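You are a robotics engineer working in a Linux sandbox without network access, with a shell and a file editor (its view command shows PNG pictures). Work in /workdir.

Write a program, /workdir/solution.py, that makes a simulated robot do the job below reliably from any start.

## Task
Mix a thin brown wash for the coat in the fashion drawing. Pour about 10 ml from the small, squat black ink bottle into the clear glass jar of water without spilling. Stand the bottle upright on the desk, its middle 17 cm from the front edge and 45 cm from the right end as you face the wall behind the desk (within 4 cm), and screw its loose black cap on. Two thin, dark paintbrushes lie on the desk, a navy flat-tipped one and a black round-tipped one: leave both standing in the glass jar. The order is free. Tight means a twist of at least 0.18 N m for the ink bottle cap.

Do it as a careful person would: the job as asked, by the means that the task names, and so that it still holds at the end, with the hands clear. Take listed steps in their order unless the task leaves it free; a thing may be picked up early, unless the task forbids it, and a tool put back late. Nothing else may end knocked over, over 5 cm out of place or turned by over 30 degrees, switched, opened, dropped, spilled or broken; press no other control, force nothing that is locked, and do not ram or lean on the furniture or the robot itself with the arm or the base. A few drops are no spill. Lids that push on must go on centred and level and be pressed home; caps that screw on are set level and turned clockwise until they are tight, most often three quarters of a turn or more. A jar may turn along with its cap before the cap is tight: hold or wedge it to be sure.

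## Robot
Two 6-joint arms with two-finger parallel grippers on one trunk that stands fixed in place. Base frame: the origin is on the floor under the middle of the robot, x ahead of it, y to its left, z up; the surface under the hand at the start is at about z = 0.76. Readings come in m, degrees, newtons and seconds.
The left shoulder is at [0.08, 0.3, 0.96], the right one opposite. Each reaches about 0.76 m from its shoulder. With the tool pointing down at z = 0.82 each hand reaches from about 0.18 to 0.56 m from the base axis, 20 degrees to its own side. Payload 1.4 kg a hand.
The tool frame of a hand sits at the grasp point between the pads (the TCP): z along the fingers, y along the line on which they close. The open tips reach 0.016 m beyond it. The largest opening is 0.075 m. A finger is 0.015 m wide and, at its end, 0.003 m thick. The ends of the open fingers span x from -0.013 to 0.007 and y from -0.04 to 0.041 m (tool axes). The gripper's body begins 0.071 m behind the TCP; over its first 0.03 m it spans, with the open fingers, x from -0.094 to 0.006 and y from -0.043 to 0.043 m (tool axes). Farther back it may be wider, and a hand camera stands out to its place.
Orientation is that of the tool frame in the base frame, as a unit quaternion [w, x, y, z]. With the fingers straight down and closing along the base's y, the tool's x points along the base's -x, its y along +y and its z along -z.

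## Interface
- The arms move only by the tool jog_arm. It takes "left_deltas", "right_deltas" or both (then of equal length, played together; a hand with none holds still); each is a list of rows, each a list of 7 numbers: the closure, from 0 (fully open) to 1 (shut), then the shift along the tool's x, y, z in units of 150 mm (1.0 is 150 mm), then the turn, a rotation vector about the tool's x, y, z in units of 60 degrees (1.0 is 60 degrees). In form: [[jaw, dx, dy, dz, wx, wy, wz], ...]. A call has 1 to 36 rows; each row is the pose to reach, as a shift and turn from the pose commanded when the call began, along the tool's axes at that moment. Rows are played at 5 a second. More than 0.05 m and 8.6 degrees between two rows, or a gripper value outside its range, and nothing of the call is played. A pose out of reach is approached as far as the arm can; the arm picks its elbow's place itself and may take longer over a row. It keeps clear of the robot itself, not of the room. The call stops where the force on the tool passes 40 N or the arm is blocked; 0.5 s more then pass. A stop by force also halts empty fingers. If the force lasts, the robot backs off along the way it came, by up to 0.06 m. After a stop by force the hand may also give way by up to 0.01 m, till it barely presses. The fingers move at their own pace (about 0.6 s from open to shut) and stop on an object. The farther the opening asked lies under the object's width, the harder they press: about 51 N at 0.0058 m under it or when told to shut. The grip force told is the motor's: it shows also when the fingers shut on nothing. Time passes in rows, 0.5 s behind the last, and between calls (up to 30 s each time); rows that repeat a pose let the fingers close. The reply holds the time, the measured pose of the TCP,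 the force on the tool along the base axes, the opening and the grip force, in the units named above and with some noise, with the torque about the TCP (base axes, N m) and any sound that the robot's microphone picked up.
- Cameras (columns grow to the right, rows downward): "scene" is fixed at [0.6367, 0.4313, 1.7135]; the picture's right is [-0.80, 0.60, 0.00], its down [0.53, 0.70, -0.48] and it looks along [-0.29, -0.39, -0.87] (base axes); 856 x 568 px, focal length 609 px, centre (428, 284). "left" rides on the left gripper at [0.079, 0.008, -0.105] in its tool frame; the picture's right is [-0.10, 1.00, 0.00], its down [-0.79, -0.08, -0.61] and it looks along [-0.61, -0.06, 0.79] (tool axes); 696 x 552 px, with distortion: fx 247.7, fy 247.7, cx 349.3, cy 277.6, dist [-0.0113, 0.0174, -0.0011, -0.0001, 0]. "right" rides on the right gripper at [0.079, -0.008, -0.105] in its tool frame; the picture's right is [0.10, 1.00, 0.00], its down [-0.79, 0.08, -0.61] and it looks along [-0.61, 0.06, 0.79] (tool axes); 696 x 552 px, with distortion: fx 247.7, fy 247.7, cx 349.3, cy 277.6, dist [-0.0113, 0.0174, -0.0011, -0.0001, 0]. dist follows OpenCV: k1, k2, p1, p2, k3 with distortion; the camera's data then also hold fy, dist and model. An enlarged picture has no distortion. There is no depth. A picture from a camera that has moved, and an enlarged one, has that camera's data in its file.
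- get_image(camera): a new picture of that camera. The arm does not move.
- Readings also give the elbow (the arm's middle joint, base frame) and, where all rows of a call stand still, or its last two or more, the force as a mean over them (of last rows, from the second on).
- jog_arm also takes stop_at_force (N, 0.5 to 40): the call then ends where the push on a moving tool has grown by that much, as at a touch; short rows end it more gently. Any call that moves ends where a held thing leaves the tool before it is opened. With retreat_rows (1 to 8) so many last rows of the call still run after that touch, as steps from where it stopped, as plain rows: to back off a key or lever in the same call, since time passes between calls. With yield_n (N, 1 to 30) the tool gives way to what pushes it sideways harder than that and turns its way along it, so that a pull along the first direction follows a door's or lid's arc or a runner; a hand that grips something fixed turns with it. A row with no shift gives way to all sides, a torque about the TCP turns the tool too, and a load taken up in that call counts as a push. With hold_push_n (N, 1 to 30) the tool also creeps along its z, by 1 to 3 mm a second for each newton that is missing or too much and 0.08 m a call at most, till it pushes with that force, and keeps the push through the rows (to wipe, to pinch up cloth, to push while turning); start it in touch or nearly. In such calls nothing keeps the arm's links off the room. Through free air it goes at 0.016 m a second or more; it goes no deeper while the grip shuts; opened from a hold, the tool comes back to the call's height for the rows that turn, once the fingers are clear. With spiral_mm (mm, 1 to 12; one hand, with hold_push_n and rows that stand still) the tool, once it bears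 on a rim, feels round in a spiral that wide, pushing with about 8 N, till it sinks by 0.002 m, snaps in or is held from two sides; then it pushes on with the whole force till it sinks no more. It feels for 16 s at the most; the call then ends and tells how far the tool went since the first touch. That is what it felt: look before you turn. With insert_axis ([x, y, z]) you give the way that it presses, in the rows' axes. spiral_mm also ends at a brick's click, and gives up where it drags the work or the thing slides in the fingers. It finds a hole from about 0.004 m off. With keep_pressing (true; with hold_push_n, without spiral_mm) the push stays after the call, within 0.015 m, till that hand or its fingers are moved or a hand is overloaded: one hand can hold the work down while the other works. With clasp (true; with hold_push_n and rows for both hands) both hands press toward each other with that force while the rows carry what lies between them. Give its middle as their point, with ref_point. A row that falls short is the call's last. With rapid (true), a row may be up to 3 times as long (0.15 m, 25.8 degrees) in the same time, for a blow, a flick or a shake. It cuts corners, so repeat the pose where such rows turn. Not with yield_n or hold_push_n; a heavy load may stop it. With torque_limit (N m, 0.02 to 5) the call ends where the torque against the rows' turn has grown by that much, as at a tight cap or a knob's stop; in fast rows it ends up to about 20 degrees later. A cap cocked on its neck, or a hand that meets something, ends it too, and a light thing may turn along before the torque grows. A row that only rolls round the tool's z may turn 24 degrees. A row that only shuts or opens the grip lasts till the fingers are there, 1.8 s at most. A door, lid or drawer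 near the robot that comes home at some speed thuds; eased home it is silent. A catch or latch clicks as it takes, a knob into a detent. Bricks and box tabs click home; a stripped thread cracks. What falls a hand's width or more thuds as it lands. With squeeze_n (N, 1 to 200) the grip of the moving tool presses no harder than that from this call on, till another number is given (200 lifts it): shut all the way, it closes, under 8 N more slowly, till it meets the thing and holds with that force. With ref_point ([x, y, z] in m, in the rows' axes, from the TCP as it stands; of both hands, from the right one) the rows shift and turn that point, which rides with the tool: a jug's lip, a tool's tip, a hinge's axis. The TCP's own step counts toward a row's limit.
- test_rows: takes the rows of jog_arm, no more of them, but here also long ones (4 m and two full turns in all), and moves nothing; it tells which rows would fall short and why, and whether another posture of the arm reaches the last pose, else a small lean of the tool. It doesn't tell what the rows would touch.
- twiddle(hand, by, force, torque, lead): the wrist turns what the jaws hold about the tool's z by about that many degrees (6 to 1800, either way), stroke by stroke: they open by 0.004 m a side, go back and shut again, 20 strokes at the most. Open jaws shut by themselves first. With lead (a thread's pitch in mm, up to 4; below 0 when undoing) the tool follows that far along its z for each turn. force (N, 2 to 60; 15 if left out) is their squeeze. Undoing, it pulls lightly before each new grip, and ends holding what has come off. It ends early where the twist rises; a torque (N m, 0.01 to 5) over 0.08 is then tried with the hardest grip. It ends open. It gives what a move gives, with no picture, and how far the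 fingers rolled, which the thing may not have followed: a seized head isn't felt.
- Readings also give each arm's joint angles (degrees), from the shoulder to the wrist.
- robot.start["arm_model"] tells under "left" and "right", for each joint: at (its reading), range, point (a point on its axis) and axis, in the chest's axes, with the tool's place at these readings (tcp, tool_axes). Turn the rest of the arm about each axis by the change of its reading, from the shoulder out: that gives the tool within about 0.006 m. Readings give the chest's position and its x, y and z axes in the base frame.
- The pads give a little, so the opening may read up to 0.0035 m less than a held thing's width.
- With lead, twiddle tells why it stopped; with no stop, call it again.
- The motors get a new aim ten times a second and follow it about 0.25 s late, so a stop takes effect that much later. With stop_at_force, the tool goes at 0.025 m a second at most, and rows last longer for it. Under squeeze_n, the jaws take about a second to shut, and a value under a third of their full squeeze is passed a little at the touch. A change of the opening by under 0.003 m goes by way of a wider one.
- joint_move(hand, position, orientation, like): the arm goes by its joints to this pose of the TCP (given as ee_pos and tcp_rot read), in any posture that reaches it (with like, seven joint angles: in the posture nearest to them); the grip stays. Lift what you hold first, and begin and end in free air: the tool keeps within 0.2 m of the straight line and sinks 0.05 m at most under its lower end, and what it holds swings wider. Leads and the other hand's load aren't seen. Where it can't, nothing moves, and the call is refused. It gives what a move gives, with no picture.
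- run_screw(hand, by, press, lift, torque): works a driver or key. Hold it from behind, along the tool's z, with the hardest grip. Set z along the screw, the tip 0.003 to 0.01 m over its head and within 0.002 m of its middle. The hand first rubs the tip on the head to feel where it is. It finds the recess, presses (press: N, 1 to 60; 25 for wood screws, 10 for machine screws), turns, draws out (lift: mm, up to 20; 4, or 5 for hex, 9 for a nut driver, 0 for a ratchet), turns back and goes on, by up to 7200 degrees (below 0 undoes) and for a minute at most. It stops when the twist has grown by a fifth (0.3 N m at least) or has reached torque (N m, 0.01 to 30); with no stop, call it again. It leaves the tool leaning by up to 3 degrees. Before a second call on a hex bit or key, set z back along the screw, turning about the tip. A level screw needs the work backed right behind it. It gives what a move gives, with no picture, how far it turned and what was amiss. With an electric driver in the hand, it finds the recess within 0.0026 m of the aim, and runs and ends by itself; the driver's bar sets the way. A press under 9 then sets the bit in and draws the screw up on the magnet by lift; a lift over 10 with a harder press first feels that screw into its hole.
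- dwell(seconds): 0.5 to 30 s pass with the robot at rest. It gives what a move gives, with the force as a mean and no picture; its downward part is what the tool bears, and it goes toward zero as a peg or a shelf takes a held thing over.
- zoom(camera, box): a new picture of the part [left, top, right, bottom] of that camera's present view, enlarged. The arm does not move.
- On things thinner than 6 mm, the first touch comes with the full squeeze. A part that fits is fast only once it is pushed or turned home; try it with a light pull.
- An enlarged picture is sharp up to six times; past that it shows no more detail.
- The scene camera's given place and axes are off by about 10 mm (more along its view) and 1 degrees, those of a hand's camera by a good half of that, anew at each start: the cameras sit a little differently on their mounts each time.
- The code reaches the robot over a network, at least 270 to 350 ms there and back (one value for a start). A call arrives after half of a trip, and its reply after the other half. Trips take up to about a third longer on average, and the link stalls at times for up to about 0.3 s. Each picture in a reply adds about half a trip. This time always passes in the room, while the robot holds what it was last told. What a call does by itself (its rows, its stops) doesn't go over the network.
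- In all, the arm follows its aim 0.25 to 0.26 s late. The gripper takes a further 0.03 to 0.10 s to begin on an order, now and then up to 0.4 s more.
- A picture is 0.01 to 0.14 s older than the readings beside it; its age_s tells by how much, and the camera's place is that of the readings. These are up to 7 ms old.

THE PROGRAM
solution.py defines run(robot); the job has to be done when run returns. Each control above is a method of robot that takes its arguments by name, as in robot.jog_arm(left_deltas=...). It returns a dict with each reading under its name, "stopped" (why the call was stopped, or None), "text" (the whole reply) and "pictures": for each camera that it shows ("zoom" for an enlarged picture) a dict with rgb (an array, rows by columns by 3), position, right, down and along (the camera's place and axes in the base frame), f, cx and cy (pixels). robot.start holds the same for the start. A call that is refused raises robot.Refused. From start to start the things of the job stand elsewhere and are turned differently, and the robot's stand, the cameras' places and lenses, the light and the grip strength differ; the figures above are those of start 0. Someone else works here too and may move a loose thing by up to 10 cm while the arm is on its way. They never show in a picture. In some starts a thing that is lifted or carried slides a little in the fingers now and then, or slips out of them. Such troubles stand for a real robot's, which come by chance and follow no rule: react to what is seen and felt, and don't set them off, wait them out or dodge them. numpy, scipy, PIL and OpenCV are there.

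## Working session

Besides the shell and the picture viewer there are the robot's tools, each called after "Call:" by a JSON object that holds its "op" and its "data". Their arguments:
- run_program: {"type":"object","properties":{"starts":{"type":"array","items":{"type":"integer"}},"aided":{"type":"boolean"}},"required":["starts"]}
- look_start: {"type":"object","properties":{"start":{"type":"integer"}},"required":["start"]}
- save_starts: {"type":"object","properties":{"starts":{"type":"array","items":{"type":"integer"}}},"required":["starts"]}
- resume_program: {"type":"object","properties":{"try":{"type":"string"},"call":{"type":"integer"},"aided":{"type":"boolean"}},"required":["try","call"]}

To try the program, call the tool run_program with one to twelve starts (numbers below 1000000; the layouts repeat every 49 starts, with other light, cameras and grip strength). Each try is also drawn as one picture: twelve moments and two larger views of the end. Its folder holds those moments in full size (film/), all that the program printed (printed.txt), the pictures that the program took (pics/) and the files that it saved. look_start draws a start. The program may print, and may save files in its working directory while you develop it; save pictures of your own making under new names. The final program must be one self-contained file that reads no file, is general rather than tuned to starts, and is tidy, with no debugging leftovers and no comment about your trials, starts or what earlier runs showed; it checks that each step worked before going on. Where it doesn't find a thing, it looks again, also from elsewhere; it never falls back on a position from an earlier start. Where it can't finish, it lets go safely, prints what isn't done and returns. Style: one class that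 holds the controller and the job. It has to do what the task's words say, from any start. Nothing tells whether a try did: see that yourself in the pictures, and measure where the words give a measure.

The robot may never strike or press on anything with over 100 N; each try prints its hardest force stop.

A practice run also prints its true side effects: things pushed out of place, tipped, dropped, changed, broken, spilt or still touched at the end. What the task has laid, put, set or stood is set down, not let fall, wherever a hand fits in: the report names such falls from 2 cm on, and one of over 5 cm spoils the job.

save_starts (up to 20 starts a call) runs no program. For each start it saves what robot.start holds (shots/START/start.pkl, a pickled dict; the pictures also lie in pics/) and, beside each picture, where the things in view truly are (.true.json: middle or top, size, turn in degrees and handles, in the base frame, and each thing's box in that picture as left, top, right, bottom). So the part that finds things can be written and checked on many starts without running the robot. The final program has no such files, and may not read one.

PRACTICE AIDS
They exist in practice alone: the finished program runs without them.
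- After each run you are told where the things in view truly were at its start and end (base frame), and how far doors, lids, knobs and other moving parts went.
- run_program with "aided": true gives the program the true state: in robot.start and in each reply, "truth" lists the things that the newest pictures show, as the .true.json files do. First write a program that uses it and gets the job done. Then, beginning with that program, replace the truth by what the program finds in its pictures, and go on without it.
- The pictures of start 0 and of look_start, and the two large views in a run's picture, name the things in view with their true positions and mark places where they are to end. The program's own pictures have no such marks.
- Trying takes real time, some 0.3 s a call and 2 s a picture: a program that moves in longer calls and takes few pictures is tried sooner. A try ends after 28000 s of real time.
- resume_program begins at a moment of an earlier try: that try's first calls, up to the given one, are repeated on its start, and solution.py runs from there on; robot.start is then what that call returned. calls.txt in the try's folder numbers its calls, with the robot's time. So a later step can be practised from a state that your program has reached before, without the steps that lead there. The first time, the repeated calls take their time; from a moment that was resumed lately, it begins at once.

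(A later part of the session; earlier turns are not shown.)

```bash
cd /workdir && cat src/42_things*
```

```text
def pixel_size(view, points):
    return np.linalg.norm(points - view.T[:3, 3], axis=-1) / view.f


def shown(view, points, posts=()):
    """Whether a view shows points: within the picture, not behind an arm and not behind one of the posts."""
    seen = sample(view.clear, project(view, points)) > 0.99
    for centre, radius, top in posts:
        ray = view.T[:3, 3] - points
        share = ((centre - points)[..., :2] * ray[..., :2]).sum(-1) / (ray[..., :2] ** 2).sum(-1)
        share = np.clip(share, 0, np.maximum((top - points[..., 2]) / np.maximum(ray[..., 2], 1e-3), 0))
        seen &= np.linalg.norm((points + share[..., None] * ray - centre)[..., :2], axis=-1) > radius
    return seen


def from_above(views, plan, height, names, posts=()):
    """The views' images on a level plane, averaged by their sharpness there, and where any view shows it."""
    points = plan.points + height * EZ
    total, count = np.zeros((len(names),) + points.shape[:2], np.float32), np.zeros(points.shape[:2], np.float32)
    for view in views:
        inside = np.argwhere(sample(view.clear, project(view, points[::8, ::8])) > 0)
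        if not len(inside):
            continue
        part = tuple(slice(max(8 * a - 8, 0), 8 * b + 9) for a, b in zip(inside.min(0), inside.max(0)))
        p = points[part]
        steep = unit(view.T[:3, 3] - p)[..., 2]
        weight = shown(view, p, posts) * (steep > 0.3) * steep ** 2 / (footprint(view, p) * 1000 + 0.7) ** 2
        uv = project(view, p)
        count[part] += weight
        for image, name in zip(total, names):
            image[part] += weight * sample(getattr(view, name), uv)
    return *(total / np.maximum(count, 1e-6)), count > 0.01


def ring_mean(image, known, plan, inner, outer):
    """Means over a ring around each cell; zero where too little of the ring is known."""
    steps = np.arange(-int(outer / plan.step), int(outer / plan.step) + 1) * plan.step
    radius = np.hypot(steps[:, None], steps)
    kernel = ((radius >= inner) & (radius <= outer)).astype(np.float32)
    total, count = (cv2.filter2D(a.astype(np.float32), -1, kernel / kernel.sum(), borderType=cv2.BORDER_CONSTANT)
                    for a in (image * known, known))
    return total / np.maximum(count, 0.75)


def peaks(score, plan, least, count=4):
    tops = np.argwhere((score == ndimage.maximum_filter(score, int(0.04 / plan.step))) & (score > least) & plan.allowed)
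    return [plan.points[i, j] for i, j in sorted(tops, key=lambda cell: -score[tuple(cell)])[:count]]


def outline(view, T, profile):
    """Points on the outline of a turned shape at T, and the directions that lead out of it across the view."""
    eye = apply(inv(T), view.T[:3, 3])
    out = unit(np.diff(profile, axis=0)[:, ::-1] * (1, -1))
    around = rot(EZ, np.arange(0, 360, 6.0))[:, :, 0]
    facing = out[:, :1] * (around @ eye - profile[:-1, :1]) + out[:, 1:] * (eye[2] - profile[:-1, 1:]) > 0
    convex = out[:-1, 0] * out[1:, 1] - out[:-1, 1] * out[1:, 0] > 0
    i, j = np.nonzero((facing[:-1] != facing[1:]) & convex[:, None])
    parts = [(profile[i + 1], out[i] + out[i + 1], around[j], np.cross(EZ, around[j]))]
    for a, b, n in zip(profile, profile[1:], out):
        cosine = (n @ a - n[1] * eye[2]) / (n[0] * np.hypot(*eye[:2]) + 1e-12)
        for side in (-1, 1) if abs(cosine) < 1 else ():
            way = rot(EZ, heading_of(eye) + side * np.degrees(np.arccos(cosine)))[:, 0]
            places = np.linspace(a, b, 3 + int(np.linalg.norm(b - a) / 0.0013))[1:-1]
            parts.append((places, *(np.tile(v, (len(places), 1)) for v in (n, way, (b - a)[0] * way + (b - a)[1] * EZ))))
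    place, normal, way, tangent = (np.concatenate(column) for column in zip(*parts))
    points = place[:, :1] * way + place[:, 1:] * EZ
    across = unit(np.cross(points - eye, tangent))
    across *= np.sign((across * (normal[:, :1] * way + normal[:, 1:] * EZ)).sum(1))[:, None]
    sight = (points + 0.001 * across)[:, None] + unit(points - eye)[:, None] * np.linspace(-0.05, 0.05, 41)[:, None]
    free = np.all(np.hypot(sight[..., 0], sight[..., 1]) >= np.interp(sight[..., 2], *profile[1:-1].T[::-1], 0, 0), 1)
    return apply(T, points[free]), across[free] @ T[:3, :3].T


def edges(view, image, points, across, reach, least):
    """How far along the given directions an image falls most steeply; NaN where it falls by less than least."""
    pixel = np.median(pixel_size(view, points))
    step = max(pixel / 2, reach / 30, 0.00012)
    n = int(reach / step) + 1
    uv = project(view, points[:, None] + np.arange(-n - 4, n + 5)[:, None] * step * across[:, None])
    values = sample(image, uv)
    fall = -ndimage.gaussian_filter1d(values, 1.3, order=1)[:, 3:-3]
    k = 1 + np.argmax(fall[:, 1:-1] * (1 - 0.4 * np.linspace(-1, 1, 2 * n + 1) ** 2), axis=1)
    rows = np.arange(len(k))
    a, b, c = (fall[rows, k + d] for d in (-1, 0, 1))
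    offset = (k - n - 1 + np.clip((a - c) / np.minimum(2 * (a - 2 * b + c), -1e-9), -0.5, 0.5)) * step
    visible = sample(view.clear, uv)[rows[:, None], k[:, None] + np.arange(7)].min(1) > 0.99
    return np.where(visible & (values[rows, k] - values[rows, k + 6] > least), offset, np.nan), visible, pixel


def fit_shape(views, T, profile, spread, reach, image='dark', least=0.3):
    """Moves a turned shape onto its outline in the views, by turns and shifts along its own axes whose likely
    sizes are spread (degrees, mm). Gives its pose and the share of the visible outline that was found."""
    spread, moved, found, total = np.maximum(spread, 1e-4), np.zeros(6), 0, 0
    for scale in (1, 0.6, 0.35, 0.2, 0.2):
        rows, found, total = [], 0, 0
        for view in views:
            points, across = outline(view, T, profile)
            if shown(view, points).sum() < 6:
                continue
            offset, visible, pixel = edges(view, getattr(view, image), points, across, max(reach * scale, 0.0012), least)
            good, noise = ~np.isnan(offset), np.hypot(0.25, 500 * pixel)
            local, way = apply(inv(T), points[good]) * 1000, across[good] @ T[:3, :3]
            rows.append(np.c_[np.radians(np.cross(local, way)), way, offset[good] * 1000] / noise)
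            found += (np.abs(offset[good]) < 0.0006 + 0.5 * pixel).sum() / noise
            total += max(visible.sum(), 0.4 * len(points)) / noise
        if sum(map(len, rows)) < 12:
            return T, 0.0
        rows, x = np.concatenate(rows), np.zeros(6)
        for _ in range(8):
            miss = rows[:, 6] - rows[:, :6] @ x
            weight = 0.2 / (1 + (miss / max(1.5 * np.median(np.abs(miss)), 0.7)) ** 2) ** 2
            J = rows[:, :6] * weight[:, None]
            x = np.linalg.solve(J.T @ rows[:, :6] + np.diag(spread ** -2.0), J.T @ rows[:, 6] - moved / spread ** 2)
        T, moved = T @ pose(turned(x[:3]), x[3:] / 1000), moved + x
    return T, found / total


def best_shape(views, places, profile, spread, reach, needed, **options):
    fits = [fit_shape(views, pose(p=place), profile, spread, reach, **options) for place in places]
    T, support = max(fits, key=lambda fit: fit[1], default=(None, 0))
    return T[:3, 3] if support > needed else None


def find_bottle(views, plan, profile, posts=()):
    """The foot of the ink bottle: a black dome with desk around it."""
    dark, desk, known = from_above(views, plan, 0.028, ('dark', 'desk'), posts)
    score = np.minimum(ring_mean(dark, known, plan, 0, 0.014), ring_mean(dark, known, plan, 0.014, 0.02))
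    score *= 1 - ring_mean(dark, known, plan, 0.028, 0.038)
    score *= np.minimum(ring_mean(desk, known, plan, 0.032, 0.05) / 0.35, 1)
    return best_shape(views, peaks(score, plan, 0.45), profile, (0, 0, 0, 10, 10, 0), 0.007, 0.5)


def find_cap(views, plan, posts=()):
    """The pose of the cap, a low black ring, with z toward its opening, in which a pale liner shows."""
    dark, desk, known = from_above(views, plan, 0.007, ('dark', 'desk'), posts)
    score = ring_mean(dark, known, plan, 0.006, 0.0125) * (1 - ring_mean(dark, known, plan, 0.017, 0.023))
    score *= np.minimum(ring_mean(desk, known, plan, 0.018, 0.032) / 0.3, 1)
    foot = best_shape(views, peaks(score, plan, 0.42), CAP, (0, 0, 0, 10, 10, 0), 0.005, 0.45)
    if foot is None:
        return None
    inside = make_plan(foot - 0.012, foot + 0.012, 0.0005)
    bright, radius = from_above(views, inside, 0.008, ('bright',))[0], np.linalg.norm(inside.points - foot, axis=-1)
    open_up = bright[radius < 0.004].mean() - bright[np.abs(radius - 0.0095) < 0.0015].mean() > 0.18
    return pose(p=foot) if open_up else cap_at(foot + CAP_HEIGHT * EZ)


def find_jar(views, plan, level=None, guesses=()):
    """The middle of the water's surface, which is greyer than the desk seen through the glass around it."""
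    places = list(guesses)
    for height in (0.045, 0.06, 0.075) if level is None else (level - DESK,):
        watery, desk, known = from_above(views, plan, height, ('watery', 'desk'))
        score = ring_mean(watery, known, plan, 0, 0.034) * (1 - ring_mean(watery, known, plan, 0.043, 0.065))
        score *= np.minimum(ring_mean(desk, known, plan, 0.05, 0.08) / 0.35, 1)
        places += [place + height * EZ for place in peaks(score, plan, 0.3, 3)]
    surface = np.array([(0, -0.0001), (WATER_RADIUS, -0.0001), (WATER_RADIUS, 0), (0, 0)])
    return best_shape(views, places, surface, (0, 0, 0, 10, 10, 10 if level is None else 0.5), 0.012, 0.35,
                      image='pale', least=0.06)


def rod(begin, end):
    return np.array([(0, begin), (BRUSH_RADIUS, begin), (BRUSH_RADIUS, end), (0, end)])


def lying(point, direction):
    """The frame of a brush that lies on the desk: z along it, x up."""
    direction = unit(direction * (1, 1, 0))
    return pose(np.c_[EZ, np.cross(direction, EZ), direction], on_desk(point, BRUSH_RADIUS))


def rod_pattern(views, T, along, posts=()):
    """Along a frame's z: the brightness across a thin rod against its background, how much paler its middle is,
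    and where these are known."""
    points = apply(T, along[:, None] * EZ)
    offsets = np.array([-7, -6, -3.4, -1.4, -0.7, 0, 0.7, 1.4, 3.4, 6, 7]) / 1000
    total, count = np.zeros((2, len(along), len(offsets))), np.zeros(len(along))
    for view in views:
        across = np.cross(T[:3, 2], unit(points - view.T[:3, 3]))
        strip = points[:, None] + offsets[:, None] * unit(across)[:, None]
        bright, pale = (sample(image, project(view, strip)) for image in (view.bright, view.pale))
        behind = np.minimum(bright[:, :2].mean(1), bright[:, -2:].mean(1))
        weight = shown(view, strip, posts).all(1) * (behind > 0.5) * np.linalg.norm(across, axis=1)
        weight = weight / (pixel_size(view, points) * 1000 + 0.4) ** 3
        total += weight[:, None] * np.array([bright / np.maximum(behind, 0.5)[:, None], pale])
        count += weight
    bright, pale = total / np.maximum(count, 1e-9)[:, None]
    return bright[:, 2:-2], pale[:, 4:-4].mean(1) - pale[:, [0, -1]].max(1), count > 0.02


def match_brush(views, T, name, reach, posts=()):
    """Slides a brush's pattern along a frame's z. Gives the frame at the bristles' tip and the length that fits."""
    ferrule, handle, end, length = BRUSHES[name]
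    along = np.arange(-reach - 0.015, reach + length + 0.015, 0.001)
    across, pale, known = rod_pattern(views, T, along, posts)
    core = ndimage.uniform_filter1d(across[:, 2:-2].mean(1), 3)
    dark = np.clip((0.62 - across[:, 1:-1].min(1)) / 0.12, -1, 1)
    if (known & (dark > 0)).sum() < 50:
        return T, -1.0
    thin = np.clip((across[:, [0, -1]].mean(1) - 0.68) / 0.08, -1, 1)
    metal = np.minimum((core - np.percentile(core[known & (dark > 0)], 40) - 0.06) / 0.06,
                       np.maximum(pale - 0.25, 0.72 - core) / 0.1)
    signs = (np.minimum(-dark, 0), np.zeros(len(along)), np.clip(metal, -1, 1), np.minimum(dark, thin),
             np.clip((core - 1.2) / 0.15, -1, 1))
    s = np.arange(-0.015, length + 0.0145, 0.001)
    part = np.select([s < -0.002, s < ferrule, s < handle, s < end, s < length], range(5), 0)
    sums = np.array([np.correlate(sign * known, 1.0 * (part == k), 'valid') for k, sign in enumerate(signs)]) / 1000
    gain = ndimage.uniform_filter1d((2, 0, 1.5, 1, 1.5) @ sums, 3)
    k = np.argmax(gain)
    return T @ pose(p=(along[k] + 0.015) * EZ), gain[k] if sums[2, k] > -0.004 else 0.0


def align_brush(views, T, name, reach):
    return fit_shape(views, T, rod(*BRUSHES[name][1:3]), (3, 0, 0, 0, 4, 0), reach, least=0.2)[0]


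def find_brushes(views, plan, names, posts=()):
    """The frames of brushes on the desk, by name: thin dark rods with a paler ferrule at the bristles' end."""
    bright, known = from_above(views, plan, BRUSH_RADIUS, ('bright',), posts)
    bright = np.where(known, np.minimum(bright, 1), 0).astype(np.float32)
    beside = cv2.morphologyEx(bright, cv2.MORPH_CLOSE, cv2.getStructuringElement(cv2.MORPH_ELLIPSE, (11, 11)))
    thin = ((bright < 0.72 * beside) & (beside > 0.65) & known & plan.allowed).astype(np.uint8)
    segments = cv2.HoughLinesP(thin, 1, np.pi / 360, 35, minLineLength=45, maxLineGap=6)
    ends = [plan.points[s[1::2], s[0::2]] for s in ([] if segments is None else segments.reshape(-1, 4))]
    lines, fits = [], {name: [(0.1, None, name)] for name in names}
    for a, b in sorted(ends, key=lambda pair: -np.linalg.norm(pair[0] - pair[1])):
        if len(lines) > 24 or any(np.all(np.abs(apply(inv(T), [a, b])[:, 1:]) < (0.005, 0.16)) for T in lines):
            continue
        half = np.linalg.norm(b - a) / 2
        line = fit_shape(views, lying((a + b) / 2, b - a), rod(-half, half), (4, 0, 0, 0, 4, 0), 0.004, least=0.2)[0]
        lines.append(line)
        for name, way in product(names, (line[:3, 2], -line[:3, 2])):
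            T, gain = match_brush(views, lying(line[:3, 3] - 0.1 * way, way), name, 0.1, posts)
            if sample(plan.allowed, cells(plan, apply(T, [(0, 0, 0.02), (0, 0, 0.06)]))).all():
                fits[name].append((gain, T, len(lines)))
    choices = [choice for choice in product(*fits.values()) if len({fit[2] for fit in choice}) == len(choice)]
    best = max(choices, key=lambda choice: sum(fit[0] for fit in choice))
    return {name: align_brush(views, T, name, 0.002) for name, (_, T, _) in zip(names, best) if T is not None}


def find_standing(views, jar):
    """The frames, at the tips, of up to two thin dark handles that lean on the jar's rim."""
    azimuth, skew, tilt = grid(np.arange(0, 360, 3), np.arange(-48, 49, 6), np.arange(4, 36, 2))
    R = rot(EZ, azimuth + skew) @ rot(EY, tilt)
    rim = jar + (JAR_MOUTH - BRUSH_RADIUS) * rot(EZ, azimuth)[..., 0] + JAR_HEIGHT * EZ
    tips = rim - R[..., 2] * (JAR_HEIGHT - JAR_FLOOR) / R[:, 2, 2:]
    poses = pose(R, tips)[np.linalg.norm((tips - jar)[:, :2], axis=1) < WATER_RADIUS + 0.002]
    points = apply(poses, np.linspace(0.075, 0.156, 18)[:, None] * EZ)
    scores = []
    for view in views:
        size = 2 * int(0.006 / pixel_size(view, jar + JAR_HEIGHT * EZ)) + 3
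        beside = cv2.morphologyEx(view.bright, cv2.MORPH_CLOSE, cv2.getStructuringElement(cv2.MORPH_ELLIPSE, (size, size)))
        thin = cv2.GaussianBlur(np.clip(2 - 2 * view.bright / beside, 0, 1), (0, 0), size / 14)
        scores.append(sample(np.where(view.clear, thin, 0.2), project(view, points), 0.2))
    scores, found = np.array(scores), []
    for _ in range(2):
        score = np.sqrt(np.maximum(scores.mean(2), 0)).mean(0) ** 2
        if score.max() < 0.4:
            break
        found.append(poses[np.argmax(score)])
        scores[:, np.linalg.norm(apply(inv(found[-1]), points)[..., :2], axis=-1) < 0.004] = 0.1
    return found
```

```bash
cd /workdir && cat src/50_control*
```

```text
class InkWash:
    """The controller and the job."""

    def __init__(self, robot):
        self.robot = robot
        self.now = robot.start
        self.errors = {hand: ERROR_MEAN.copy() for hand in SIDE}
        self.aim = {hand: self.joints(hand) for hand in SIDE}
        self.press = {hand: 0.0 for hand in SIDE}
        self.command = dict(self.aim)                        # the aim and the lead for the press together
        self.adrift = {hand: True for hand in SIDE}          # whether the command is only guessed
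        self.slack = {hand: 0.0 for hand in SIDE}
        self.jaw = {hand: OPEN for hand in SIDE}
        self.held = {hand: None for hand in SIDE}            # a thing's name and its pose in the tool frame
        self.random = np.random.default_rng(0)
        self.lenses = robot.start['pictures']
        self.scene = make_view(self.lenses['scene']).T
        self.plan = make_plan((0.1, -0.66), (0.88, 0.66), 0.001)
        self.reference = None
        self.fixes = []                                      # hand pictures that were located on the desk
        self.tips = {}
        self.desk = None
        self.posts = {}                                      # upright obstacles: centre, radius, top
        self.floor = HIGH_FLOOR
        self.where = {}                                      # the poses of the things on the desk
        self.level = None                                    # the height of the water's surface
        self.gaps = None                                     # the distance to clutter, on the grid
        self.done = set()
        self.turned = 0                                      # how far the cap has been screwed on
        self.troubled = False

    # ------------------------------------------------------------ where the arms are

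    def call(self, name, **arguments):
        reply = getattr(self.robot, name)(**arguments)
        if 'left_ee_pos' in reply:
            self.now = reply
        return reply

    def joints(self, hand):
        """The joint readings, sharpened with the finer reading of the TCP."""
        j, s = self.now[hand + '_joint angles'], SIDE[hand]
        q = np.array([-s * j[0], j[1], j[3], j[4], -s * (j[5] - 90), -s * j[6]])
        p = forward(hand, q + np.r_[np.zeros((1, 6)), 0.01 * np.eye(6)])[:, :3, 3]
        J = (p[1:] - p[0]).T / 0.01
        return q + J.T @ np.linalg.solve(J @ J.T + 0.003 ** 2 * np.eye(3), self.now[hand + '_ee_pos'] - p[0])

    def opening(self, hand):
        return self.now[hand + '_opening']

    @staticmethod
    def foot(hand, errors):
        return pose(p=errors[15:] / 1000) @ pivot(turned(errors[12:15]), shoulder(hand))

    def true_chain(self, hand, q, errors=None, slack=None):
        errors = self.errors[hand] if errors is None else errors
        slack = self.slack[hand] if slack is None else slack
        q = q + errors[:6] + sag(hand, q) + np.multiply.outer(slack, np.eye(6)[0])
        foot = self.foot(hand, errors)
        return [foot @ frame for frame in chain(hand, q)]

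    def tcp(self, hand):
        return self.true_chain(hand, self.joints(hand))[-1]

    def mount(self, hand, errors=None):
        errors = self.errors[hand] if errors is None else errors
        return camera_mount(hand) @ pose(turned(errors[6:9]), errors[9:12] / 1000)

    def camera(self, hand):
        return self.tcp(hand) @ self.mount(hand)

    def solve(self, hand, T):
        """The joint readings at which the TCP truly is at T."""
        q = inverse(hand, inv(self.foot(hand, self.errors[hand])) @ T)
        return q - self.errors[hand][:6] - sag(hand, q) - self.slack[hand] * np.eye(6)[0]

    # ------------------------------------------------------------ free room

    def load(self, hand, loaded=True):
        """What a hand carries, as balls in the tool frame."""
        if not (loaded and self.held[hand]):
            return np.zeros((0, 4))
        balls = COVERS[self.held[hand].name]
        return np.c_[apply(self.held[hand].T, balls[:, :1] * EZ), balls[:, 1]]

    def balls(self, hand, q, opening=None, loaded=True):
        """Centres and radii of balls that cover an arm, its hand and its load."""
        frames = self.true_chain(hand, q)
        own = np.r_[self.load(hand, loaded), hand_balls(hand, self.opening(hand) if opening is None else opening)]
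        arm = np.stack([apply(frames[link], centre) for link, centre, _ in ARM_BALLS], -2)
        return (np.concatenate([apply(frames[-1], own[:, :3]), arm], -2),
                np.r_[own[:, 3], [radius for _, _, radius in ARM_BALLS]])

    def room(self, hand, q, opening=None, ignore=(), loaded=True, other=None):
        """The least distance from an arm to anything, for each set of joint angles. The 'other' arm and posts
        may be ignored by name, the 'desk' as far as fingers and load are concerned, and 'fingers' among themselves."""
        q = np.atleast_2d(q)
        result = np.full(len(q), -1.0)
        others, other_radii = self.balls(OTHER[hand], self.joints(OTHER[hand]) if other is None else other, None, loaded)
        for chunk in np.array_split(np.nonzero(joint_room(q) > 0)[0], 1 + len(q) // 400):
            if not len(chunk):
                continue
            p, radius = self.balls(hand, q[chunk], opening, loaded)
            d = np.minimum(box_distance(p, (-0.11, -0.41, 0.82), (0.125, 0.41, 0.9)) - 0.01,
                           post_distance(p, (0, 0), 0.04, 2.0))
            d = np.minimum(d, post_distance(p, (0, 0), 0.1, 0.9))
            elbow = chain(hand, q[chunk])[2][:, None, :3, 3] - shoulder(hand)
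            own = p[:, :-len(ARM_BALLS)] - shoulder(hand)
            share = np.clip((own * elbow).sum(-1) / (elbow * elbow).sum(-1), -0.3, 1)[..., None]
            d[:, :-len(ARM_BALLS)] = np.minimum(d[:, :-len(ARM_BALLS)], np.linalg.norm(own - share * elbow, axis=-1) - 0.065)
            high = ('desk' in ignore) * (len(self.load(hand, loaded)) + len(finger_points(0)))
            d[:, high:] = np.minimum(d[:, high:], p[:, high:, 2] - self.floor)
            if self.desk is not None:
                local = apply(inv(self.desk), p)
                for box in KEEP_OUT:
                    d = np.minimum(d, box_distance(local, *box))
            for name, post in self.posts.items():
                if name not in ignore:
                    d = np.minimum(d, post_distance(p, *post))
            d = (d - radius).min(-1)
            if 'other' not in ignore:
                sizes = radius[:, None] + other_radii
                sizes[sizes == 0] -= 'fingers' in ignore
                for k in np.nonzero(box_distance(p, others.min(0), others.max(0)).min(-1) < 0.13)[0]:
                    d[k] = min(d[k], (cdist(p[k], others) - sizes).min() - 0.005)
            result[chunk] = d
        return result

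    @staticmethod
    def joint_line(a, b):
        return np.linspace(a, b, 2 + int(np.abs(b - a).max() / 1.5))

    def line(self, hand, A, B):
        steps = max(np.linalg.norm(B[:3, 3] - A[:3, 3]) / 0.005, np.linalg.norm(turn_of(B[:3, :3] @ A[:3, :3].T)) / 2)
        return self.solve(hand, between(A, B, 1 + int(steps)))

    def level_line(self, hand, a, b):
        """A straight line between two sets of joint angles, turning about the vertical the way the joints would."""
        poses = self.true_chain(hand, self.joint_line(a, b))[-1]
        swing = wrap(np.diff(heading_of(poses[:, :3, 1]))).sum()
        middle = pose(rot(EZ, swing / 2) @ poses[0, :3, :3], poses[[0, -1], :3, 3].mean(0))
        return np.r_[self.line(hand, poses[0], middle), self.line(hand, middle, poses[-1])]

    def leeway(self, hand, path):
        """The least room along a path, apart from its ends, near which it may come as close as they are."""
        if joint_room(path).min() <= 0 or np.abs(np.diff(path, axis=0)).max() > 12:
            return -1.0
        room = self.room(hand, path)
        run = np.r_[0, np.cumsum(np.linalg.norm(np.diff(forward(hand, path)[:, :3, 3], axis=0), axis=1))]
        need = np.minimum(room[0] + 0.15 * run, room[-1] + 0.15 * (run[-1] - run)) - 0.002
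        return room[room < need].min(initial=1.0)

    def route(self, hand, goal, level=False):
        """A free path to the goal's joint angles: low with a load, else above the jar's height if it can be.
        A level one turns the load only about the vertical."""
        begin = self.joints(hand)
        A, B = self.true_chain(hand, begin)[-1], self.true_chain(hand, goal)[-1]

        def join(stops):
            return np.concatenate([self.level_line(hand, a, b) if level else self.joint_line(a, b)
                                   for a, b in zip(stops, stops[1:])])

        def raised(T, q, height, inward):
            to_foot = unit((shoulder(hand) - T[:3, 3]) * (1, 1, 0))
            for more in (0, 0.03, 0.06):
                up = self.solve(hand, shifted(T, max(height - T[2, 3], 0) * EZ + (inward + more) * to_foot))
                if joint_room(up) > 1:
                    return up
            return q

        def options():
            low = self.held[hand] or np.linalg.norm(B[:2, 3] - A[:2, 3]) < 0.08
            for height in DESK + np.array([0, 7, 10, 13, 17, 21, 25] if low else [17, 21, 25, 13, 9, 0]) / 100:
                for inward in (0, 0.04):
                    yield [raised(A, begin, height, inward), raised(B, goal, height, inward)]
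            for _ in range(400):
                height, inward = DESK + self.random.uniform(0.03, 0.24, 2), self.random.uniform(0, 0.08, 2)
                first, last = raised(A, begin, height[0], inward[0]), raised(B, goal, height[1], inward[1])
                if level:
                    halfway = self.true_chain(hand, (first + last) / 2)[-1]
                    R = rot(EZ, heading_of(halfway[:3, 1]) - heading_of(A[:3, 1])) @ A[:3, :3]
                    middle = self.solve(hand, pose(R, halfway[:3, 3] + self.random.normal(0, (0.08, 0.08, 0.03))))
                else:
                    middle = (first + last) / 2 + self.random.normal(0, (15, 15, 15, 25, 20, 30))
                if joint_room(middle) > 0:
                    yield [first, middle, last]

        margin, most, best = 0.012 if self.held[hand] else 0.025, 0.004, None
        for k, stops in enumerate(options()):
            path = join([begin, *stops, goal])
            leeway = self.leeway(hand, path)
            if leeway > most:
                most, best = leeway, path
            if best is not None and most >= margin * min(1, 30 / (k + 16)):
                break
        return best

    # ------------------------------------------------------------ moving

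    def send(self, hand, aims, jaws=None, press=None, **options):
        """Plays joint angles as rows. The soft joints are led on by what a load, or pressing down, bends them."""
        aims = np.array(aims)
        jaws = np.full(len(aims), self.jaw[hand]) if jaws is None else jaws
        forces = np.linspace(self.press[hand], self.press[hand] if press is None else press, len(aims) + 1)[1:]
        weight = WEIGHTS.get(self.held[hand].name, 0) if self.held[hand] else 0
        commands = aims + (forces[:, None] - weight) * bending(hand, aims)
        steps = inv(forward(hand, self.command[hand])) @ forward(hand, commands)
        rows = np.c_[1 - np.clip(jaws, 0, OPEN) / OPEN, steps[:, :3, 3] / 0.15, turn_of(steps[:, :3, :3]) / 60]
        before = self.joints(hand)
        reply = self.call('jog_arm', **{hand + '_deltas': rows.tolist()}, **options)
        self.jaw[hand], self.press[hand], self.aim[hand], self.command[hand] = jaws[-1], forces[-1], aims[-1], commands[-1]
        for step in np.diff(np.r_[before[0], aims[2:-4, 0], self.joints(hand)[0]]):
            self.slack[hand] = float(np.clip(self.slack[hand] - step, -SLACK, SLACK))
        self.adrift[hand] = bool(reply['stopped']) or np.abs(self.lead(hand)).max() > 4 + forces[-1] / 3
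        if self.adrift[hand]:
            self.aim[hand] = self.joints(hand)
        return reply

    def lead(self, hand):
        """How far the joints' aim is ahead of them."""
        return self.aim[hand] - self.joints(hand)

    def anchor(self, hand):
        """Makes the commanded pose known again, by commanding the present one outright."""
        q = self.joints(hand)
        T = forward(hand, q)
        x, y, z, w = Rotation.from_matrix(T[:3, :3]).as_quat()
        try:
            self.call('joint_move', hand=hand, position=T[:3, 3].tolist(), orientation=[w, x, y, z])
        except self.robot.Refused:
            pass
        self.aim[hand], self.command[hand], self.press[hand], self.adrift[hand] = q, q, 0.0, False

    def follow(self, hand, path, speed=1.0, **options):
        """Runs along a path of joint angles, easing in and out and leading each joint by its friction."""
        if self.adrift[hand]:
            self.anchor(hand)
        T = forward(hand, path)
        run = np.maximum(np.linalg.norm(np.diff(T[:, :3, 3], axis=0), axis=1) / 0.032,
                         np.linalg.norm(turn_of(T[1:, :3, :3] @ inv(T[:-1])[:, :3, :3]), axis=1) / 6.5)
        run = np.r_[0, np.cumsum(np.maximum(run, np.abs(np.diff(path, axis=0)).max(1) / 8) + 1e-6)] / speed
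        count = int(np.ceil(run[-1])) + 2
        pace = np.minimum(np.minimum(np.arange(1, count + 1), np.arange(count, 0, -1)) / 2.0, 1)
        marks = np.cumsum(pace) / pace.sum() * run[-1]
        stops = np.stack([np.interp(marks, run, path[:, j]) for j in range(6)], -1)
        lead, last, aims = self.lead(hand), path[0].copy(), []
        for q in stops:
            moved = np.abs(q - last) > 0.08
            way = np.sign(q - last)
            kept = np.clip(lead * way, 0.5 * FRICTION, 1.3 * FRICTION)
            lead = np.where(moved, way * np.where(lead * way > 0, kept, 0.75 * FRICTION), lead)
            last = np.where(moved, q, last)
            aims.append(np.clip(q + lead, LIMITS[:, 0] - 3, LIMITS[:, 1]))
        for part in np.array_split(np.array(aims), 1 + (len(aims) - 1) // 36):
            reply = self.send(hand, part, **options)
            if self.adrift[hand]:
                return reply['stopped'] or 'it fell short'
        return None

    def settle(self, hand, T, tolerance=0.0008, point=np.zeros(3)):
        """Creeps against the joints' friction till a point of the tool is where the pose T has it."""
        for _ in range(7):
            q = self.joints(hand)
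            true = self.true_chain(hand, q + np.r_[np.zeros((1, 6)), 0.01 * np.eye(6)])[-1]
            miss = apply(T, point) - apply(true[0], point)
            twist = turn_of(T[:3, :3] @ true[0, :3, :3].T)
            if np.linalg.norm(miss) < tolerance and np.linalg.norm(twist) < 1000 * tolerance:
                break
            J = np.c_[(apply(true[1:], point) - apply(true[0], point)) * 1000,
                      turn_of(true[1:, :3, :3] @ true[0, :3, :3].T) * 0.7].T / 0.01
            lead = self.lead(hand)
            cost = np.full(6, 0.3)
            for _ in range(3):
                step = np.linalg.solve(J.T @ J + np.diag(cost), J.T @ np.r_[miss * 1000, twist * 0.7])
                cost = np.where(step * lead < 0, np.maximum(cost, 2.5), cost)
            way = np.sign(step)
            lead = np.where(np.abs(step) > 0.04, way * np.maximum(lead * way + 0.03, 0.7 * FRICTION) + step, lead)
            lead = np.clip(lead, -1.5 - 2 * FRICTION, 1.5 + 2 * FRICTION)
            if self.send(hand, [np.clip(q + lead, LIMITS[:, 0] - 3, LIMITS[:, 1])])['stopped']:
                break
        return np.linalg.norm(apply(T, point) - apply(self.tcp(hand), point))

    def travel(self, hand, goal, level=False, speed=1.0):
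        """Goes through free room to joint angles or to a pose."""
        goal = self.solve(hand, goal) if np.ndim(goal) == 2 else goal
        path = self.route(hand, goal, level) if joint_room(goal) > 0 else None
        if path is None:
            raise RuntimeError(f'the {hand} hand finds no free way')
        stopped = self.follow(hand, path, speed)
        if stopped:
            raise RuntimeError(f'the {hand} hand was stopped: {stopped}')

    def slide(self, hand, T, speed=0.4, tolerance=None, point=np.zeros(3), **options):
        """Goes straight to a pose nearby; tells why it was stopped, if it was."""
        path = self.line(hand, self.tcp(hand), T)
        if np.isnan(path).any():
            goal = self.solve(hand, T)
            if np.isnan(goal).any():
                raise RuntimeError(f'the {hand} hand cannot reach that far')
            path = self.joint_line(self.joints(hand), goal)
        stopped = self.follow(hand, np.clip(path, LIMITS[:, 0] - 3, LIMITS[:, 1]), speed, **options)
        if tolerance and not stopped:
            self.settle(hand, T, tolerance, point)
        return stopped

    def grip(self, hand, opening, force=200, rows=3):
        """Opens or shuts the fingers where they are; gives the opening reached."""
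        self.send(hand, [self.aim[hand]] * rows, np.full(rows, opening), squeeze_n=force)
        return self.opening(hand)
```

```bash
cd /workdir && cat src/60_survey*
```

```text
    # ------------------------------------------------------------ looking

    def mask_arms(self, view, hands=SIDE):
        """Marks the pixels that the arms may cover."""
        covered = np.zeros(view.clear.shape, np.uint8)
        for hand in hands:
            centres, radii = self.balls(hand, self.joints(hand))
            depths = (centres - view.T[:3, 3]) @ view.T[:3, 2]
            for uv, radius, depth in zip(project(view, centres), radii, depths):
                if depth > 0.02 and uv[0] > -9000:
                    size = int(view.f * (radius + 0.012) / depth * 1.15)
                    cv2.circle(covered, (int(uv[0]), int(uv[1])), size, 1, -1)
        view.clear &= covered == 0

    def mask_own_hand(self, view, hand):
        """Marks the pixels that the camera's own gripper covers."""
        local = SimpleNamespace(**{**vars(view), 'T': self.mount(hand)})
        fingers = finger_points(self.opening(hand))
        body = np.stack(grid((-0.1, -0.04, 0.008), (-0.07, 0, 0.07), (-0.06, -0.09, -0.105)), -1)
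        covered = np.zeros(view.clear.shape, np.uint8)
        for part in (fingers[fingers[:, 1] < 0], fingers[fingers[:, 1] > 0], body):
            uv = project(local, part) if len(part) else np.zeros((0, 2))
            if np.any(uv[:, 0] > -9000):
                cv2.fillConvexPoly(covered, cv2.convexHull(uv[uv[:, 0] > -9000].astype(np.int32)), 1)
        size = 2 * int(view.f / 90) + 1
        view.clear &= cv2.dilate(covered, np.ones((size, size), np.uint8)) == 0

    def zoom(self, camera, T, points, least):
        """An enlarged picture around points, at least so many pixels of the whole view wide."""
        whole = make_view(self.lenses[camera], T)
        uv = project(whole, np.atleast_2d(points))
        uv = uv[uv[:, 0] > -9000]
        size = np.array(whole.rgb.shape[1::-1])
        if not len(uv):
            return None
        low, high = np.clip(uv.min(0), 0, size), np.clip(uv.max(0), 0, size)
        if np.any(uv.max(0) < 8) or np.any(uv.min(0) > size - 8):
            return None
        half = size / 2 * min(max(((high - low) / size).max(), least / size[0]), 1)
        middle = np.clip((low + high) / 2, half, size - half)
        box = [int(v) for v in np.r_[middle - half, middle + half]]
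        view = make_view(self.call('zoom', camera=camera, box=box)['pictures']['zoom'], T)
        view.hand = camera if camera in SIDE else None
        self.mask_arms(view, [hand for hand in SIDE if hand != camera])
        if view.hand:
            self.mask_own_hand(view, camera)
        return view

    def look(self, hand, fix=True, rough=False):
        """A picture of a hand's camera. Where it shows enough of the desk, it adds to the arm's calibration."""
        picture = self.call('get_image', camera=hand)['pictures'][hand]
        view = make_view(picture, self.camera(hand))
        view.hand, view.q, view.slack = hand, self.joints(hand), self.slack[hand]
        self.mask_arms(view, [OTHER[hand]])
        self.mask_own_hand(view, hand)
        view.match = locate(view, self.plan, self.reference, rough) if fix else None
        if view.match is not None:
            self.fixes.append(view)
            if not rough:
                self.fit_arms()
        return view

    def scene_tiles(self):
        """The desk within reach, as enlarged pictures of the scene camera."""
        tiles = []
        for x, y in zip(*grid((0.3, 0.66), (-0.42, 0.0, 0.42))):
            corners = on_desk(np.stack(grid((x - 0.19, x + 0.19), (y - 0.22, y + 0.22)), -1))
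            tiles.append(self.zoom('scene', self.scene, corners, 140))
        return [tile for tile in tiles if tile is not None]

    def draw_reference(self, tiles):
        total, count = 0, 0
        for tile in tiles:
            tile.T = self.scene
            pattern, mask = grain(tile, self.plan)
            total, count = total + pattern, count + mask
        self.reference = (total / np.maximum(count, 1)).astype(np.float32)

    # ------------------------------------------------------------ calibration

    def arm_misfit(self, hand, errors, views, carry=lambda T: T):
        """How far an arm with these errors is from explaining its pictures, in standard deviations."""
        misfit = [(errors - ERROR_MEAN) / ERROR_SPREAD]
        mount = self.mount(hand, errors)
        if views:
            q, slack = np.array([v.q for v in views]), np.array([v.slack for v in views])
            model = self.true_chain(hand, q, errors, slack)[-1] @ mount
            seen = carry(np.array([v.T for v in views]))
            off = np.c_[turn_of(seen[:, :3, :3] @ inv(model)[:, :3, :3]), (seen - model)[:, :3, 3] * 1000]
            misfit.append((off / np.hypot([v.match.spread for v in views], (0.08,) * 3 + (0.35,) * 3)).ravel())
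        if hand in self.tips:
            tips = apply(inv(mount), FINGER_TIPS)
            misfit.append((tips / tips[:, 2:] - self.tips[hand])[:, :2].ravel() / 0.003)
        return np.concatenate(misfit)

    def fit_arms(self):
        for hand in SIDE:
            views = [view for view in self.fixes if view.hand == hand]
            self.errors[hand] = least_squares(lambda errors: self.arm_misfit(hand, errors, views), self.errors[hand],
                                              loss='soft_l1', f_scale=2, x_scale=ERROR_SPREAD, max_nfev=8).x

    def calibrate(self):
        """Finds the scene camera's true pose and the errors of both arms from the located pictures."""
        seen = [(view.match.points - self.scene[:3, 3]) @ self.scene[:3, :3] for view in self.fixes]

        def refit(tilt):
            scene = nudged(self.scene, np.r_[tilt, 0, 0, 0, 0])
            return scene, [fit_camera(v.T, v.match.directions, hit(scene, s)) for v, s in zip(self.fixes, seen)]

        tilt = least_squares(lambda t: np.concatenate([fit[1] for fit in refit(t - 1)[1]] + [(t - 1) * 0.3]),
                             np.ones(2), loss='soft_l1', f_scale=0.4, diff_step=0.02, max_nfev=8).x - 1
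        self.scene, fits = refit(tilt)
        for view, fit in zip(self.fixes, fits):
            view.T = fit[0]
        centre = on_desk(self.scene[:3, 3])

        def carried(x, T):
            R = rot(EZ, x[2])
            return pose(R @ T[..., :3, :3],
                        centre + (1 + x[3] / 1000) * (T[..., :3, 3] - centre) @ R.T + np.r_[x[:2], 0] / 1000)

        def misfit(x):
            return np.concatenate([x[:4] / (12, 12, 1.2, 20)] + [
                self.arm_misfit(hand, errors, [v for v in self.fixes if v.hand == hand], lambda T: carried(x, T))
                for hand, errors in zip(SIDE, np.split(x[4:], 2))])

        x = least_squares(misfit, np.r_[np.zeros(4), ERROR_MEAN, ERROR_MEAN], max_nfev=15).x
        x = least_squares(misfit, x, loss='soft_l1', f_scale=2, max_nfev=15).x
        self.errors = dict(zip(SIDE, np.split(x[4:], 2)))
        self.scene = carried(x, self.scene)
        for view in self.fixes:
            view.T = carried(x, view.T)

    def park(self, hand):
        """Draws an arm back to its own side, out of the cameras' way."""
        parked = np.array([SIDE[hand] * 58, -5, 112, 38, 0, 0.0])
        if np.abs(self.joints(hand) - parked).max() > 3:
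            self.jaw[hand] = self.jaw[hand] if self.held[hand] else OPEN
            self.travel(hand, parked)

    def survey_postures(self, hand, count):
        """Varied postures from which a hand's camera sees much of the desk's grain."""
        n = 2500
        place = np.c_[self.random.uniform((0.22, -0.6), (0.68, 0.6), (n, 2)), self.random.uniform(0.92, 1.0, n)]
        heading = heading_of(place - shoulder(hand)) + self.random.uniform(-90, 90, n)
        R = leaning(heading, self.random.uniform(0, 60, n)) @ rot(EZ, self.random.uniform(-180, 180, n))
        q = self.solve(hand, pose(R, place))
        q = q[(joint_room(q) > 6) & (q[:, 2] > 48) & (q[:, 2] < 140) & (q[:, 1] > -30)]
        q = q[self.room(hand, q) > 0.03]
        known = ndimage.uniform_filter((self.reference != 0).astype(np.float32), 31)
        through = np.c_[np.stack(grid(np.linspace(-1.1, 1.1, 9), np.linspace(-1.0, -0.15, 5)), -1), np.ones(45)]
        share = []
        for T in self.true_chain(hand, q)[-1] @ self.mount(hand):
            points = hit(T, through)
            near = ((through @ T[:3, :3].T)[:, 2] < 0) & (np.linalg.norm(points - T[:3, 3], axis=1) < 0.5)
            share.append(np.mean(near * sample(known, cells(self.plan, points))))
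        share = np.array(share)
        if not len(q):
            return []
        q = q[share >= min(0.45, np.sort(share)[::-1][:40][-1])]
        scale = np.array([18, 18, 25, 25, 18, 55])
        chosen = [np.argmin(np.linalg.norm((q - np.median(q, 0)) / scale, axis=1))]
        while len(chosen) < min(count, len(q)):
            chosen.append(np.argmax(cdist(q / scale, q[chosen] / scale).min(1)))
        left, order = list(q[chosen]), [self.joints(hand)]
        while left:
            order.append(left.pop(int(np.argmin([np.abs(p - order[-1]).max() for p in left]))))
        return order[1:]

    def tour(self, hand, count, rough=False):
        """Pictures of a hand's camera from all over the desk."""
        views = []
        for q in self.survey_postures(hand, count):
            path = self.route(hand, q)
            if path is not None and not self.follow(hand, path):
                self.call('dwell', seconds=0.5)
                views.append(self.look(hand, rough=rough))
        return views

    def survey(self):
        """Finds the desk, calibrates the cameras and the arms, and gives the pictures taken."""
        first = make_view(self.lenses['scene'])
        self.desk = find_desk([first])[0]
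        for hand in SIDE:
            self.anchor(hand)
            self.slide(hand, shifted(self.tcp(hand), 0.035 * EZ), speed=0.6)
            self.park(hand)
        whole = make_view(self.call('get_image', camera='scene')['pictures']['scene'], self.scene)
        self.desk = find_desk([first, whole])[0]
        tiles = self.scene_tiles()
        self.draw_reference(tiles)
        views = []
        for hand in SIDE:
            for count in (7, 6):
                views += self.tour(hand, count, rough=True)
                if sum(view.hand == hand for view in self.fixes) >= 5:
                    break
            else:
                raise RuntimeError(f'the {hand} camera does not recognise the desk')
            self.tips[hand] = finger_tips([view for view in self.fixes if view.hand == hand], hand)
            self.park(hand)
        self.calibrate()
        self.draw_reference(tiles)
        whole.T = self.scene
        views = tiles + [view for view in views if view.match is not None]
        self.desk, complete = find_desk([whole] + views)
        for hand in ('right', 'left'):
            if not complete:
                self.desk, complete = find_desk([whole] + views + self.tour(hand, 8))
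                self.park(hand)
        return views
```

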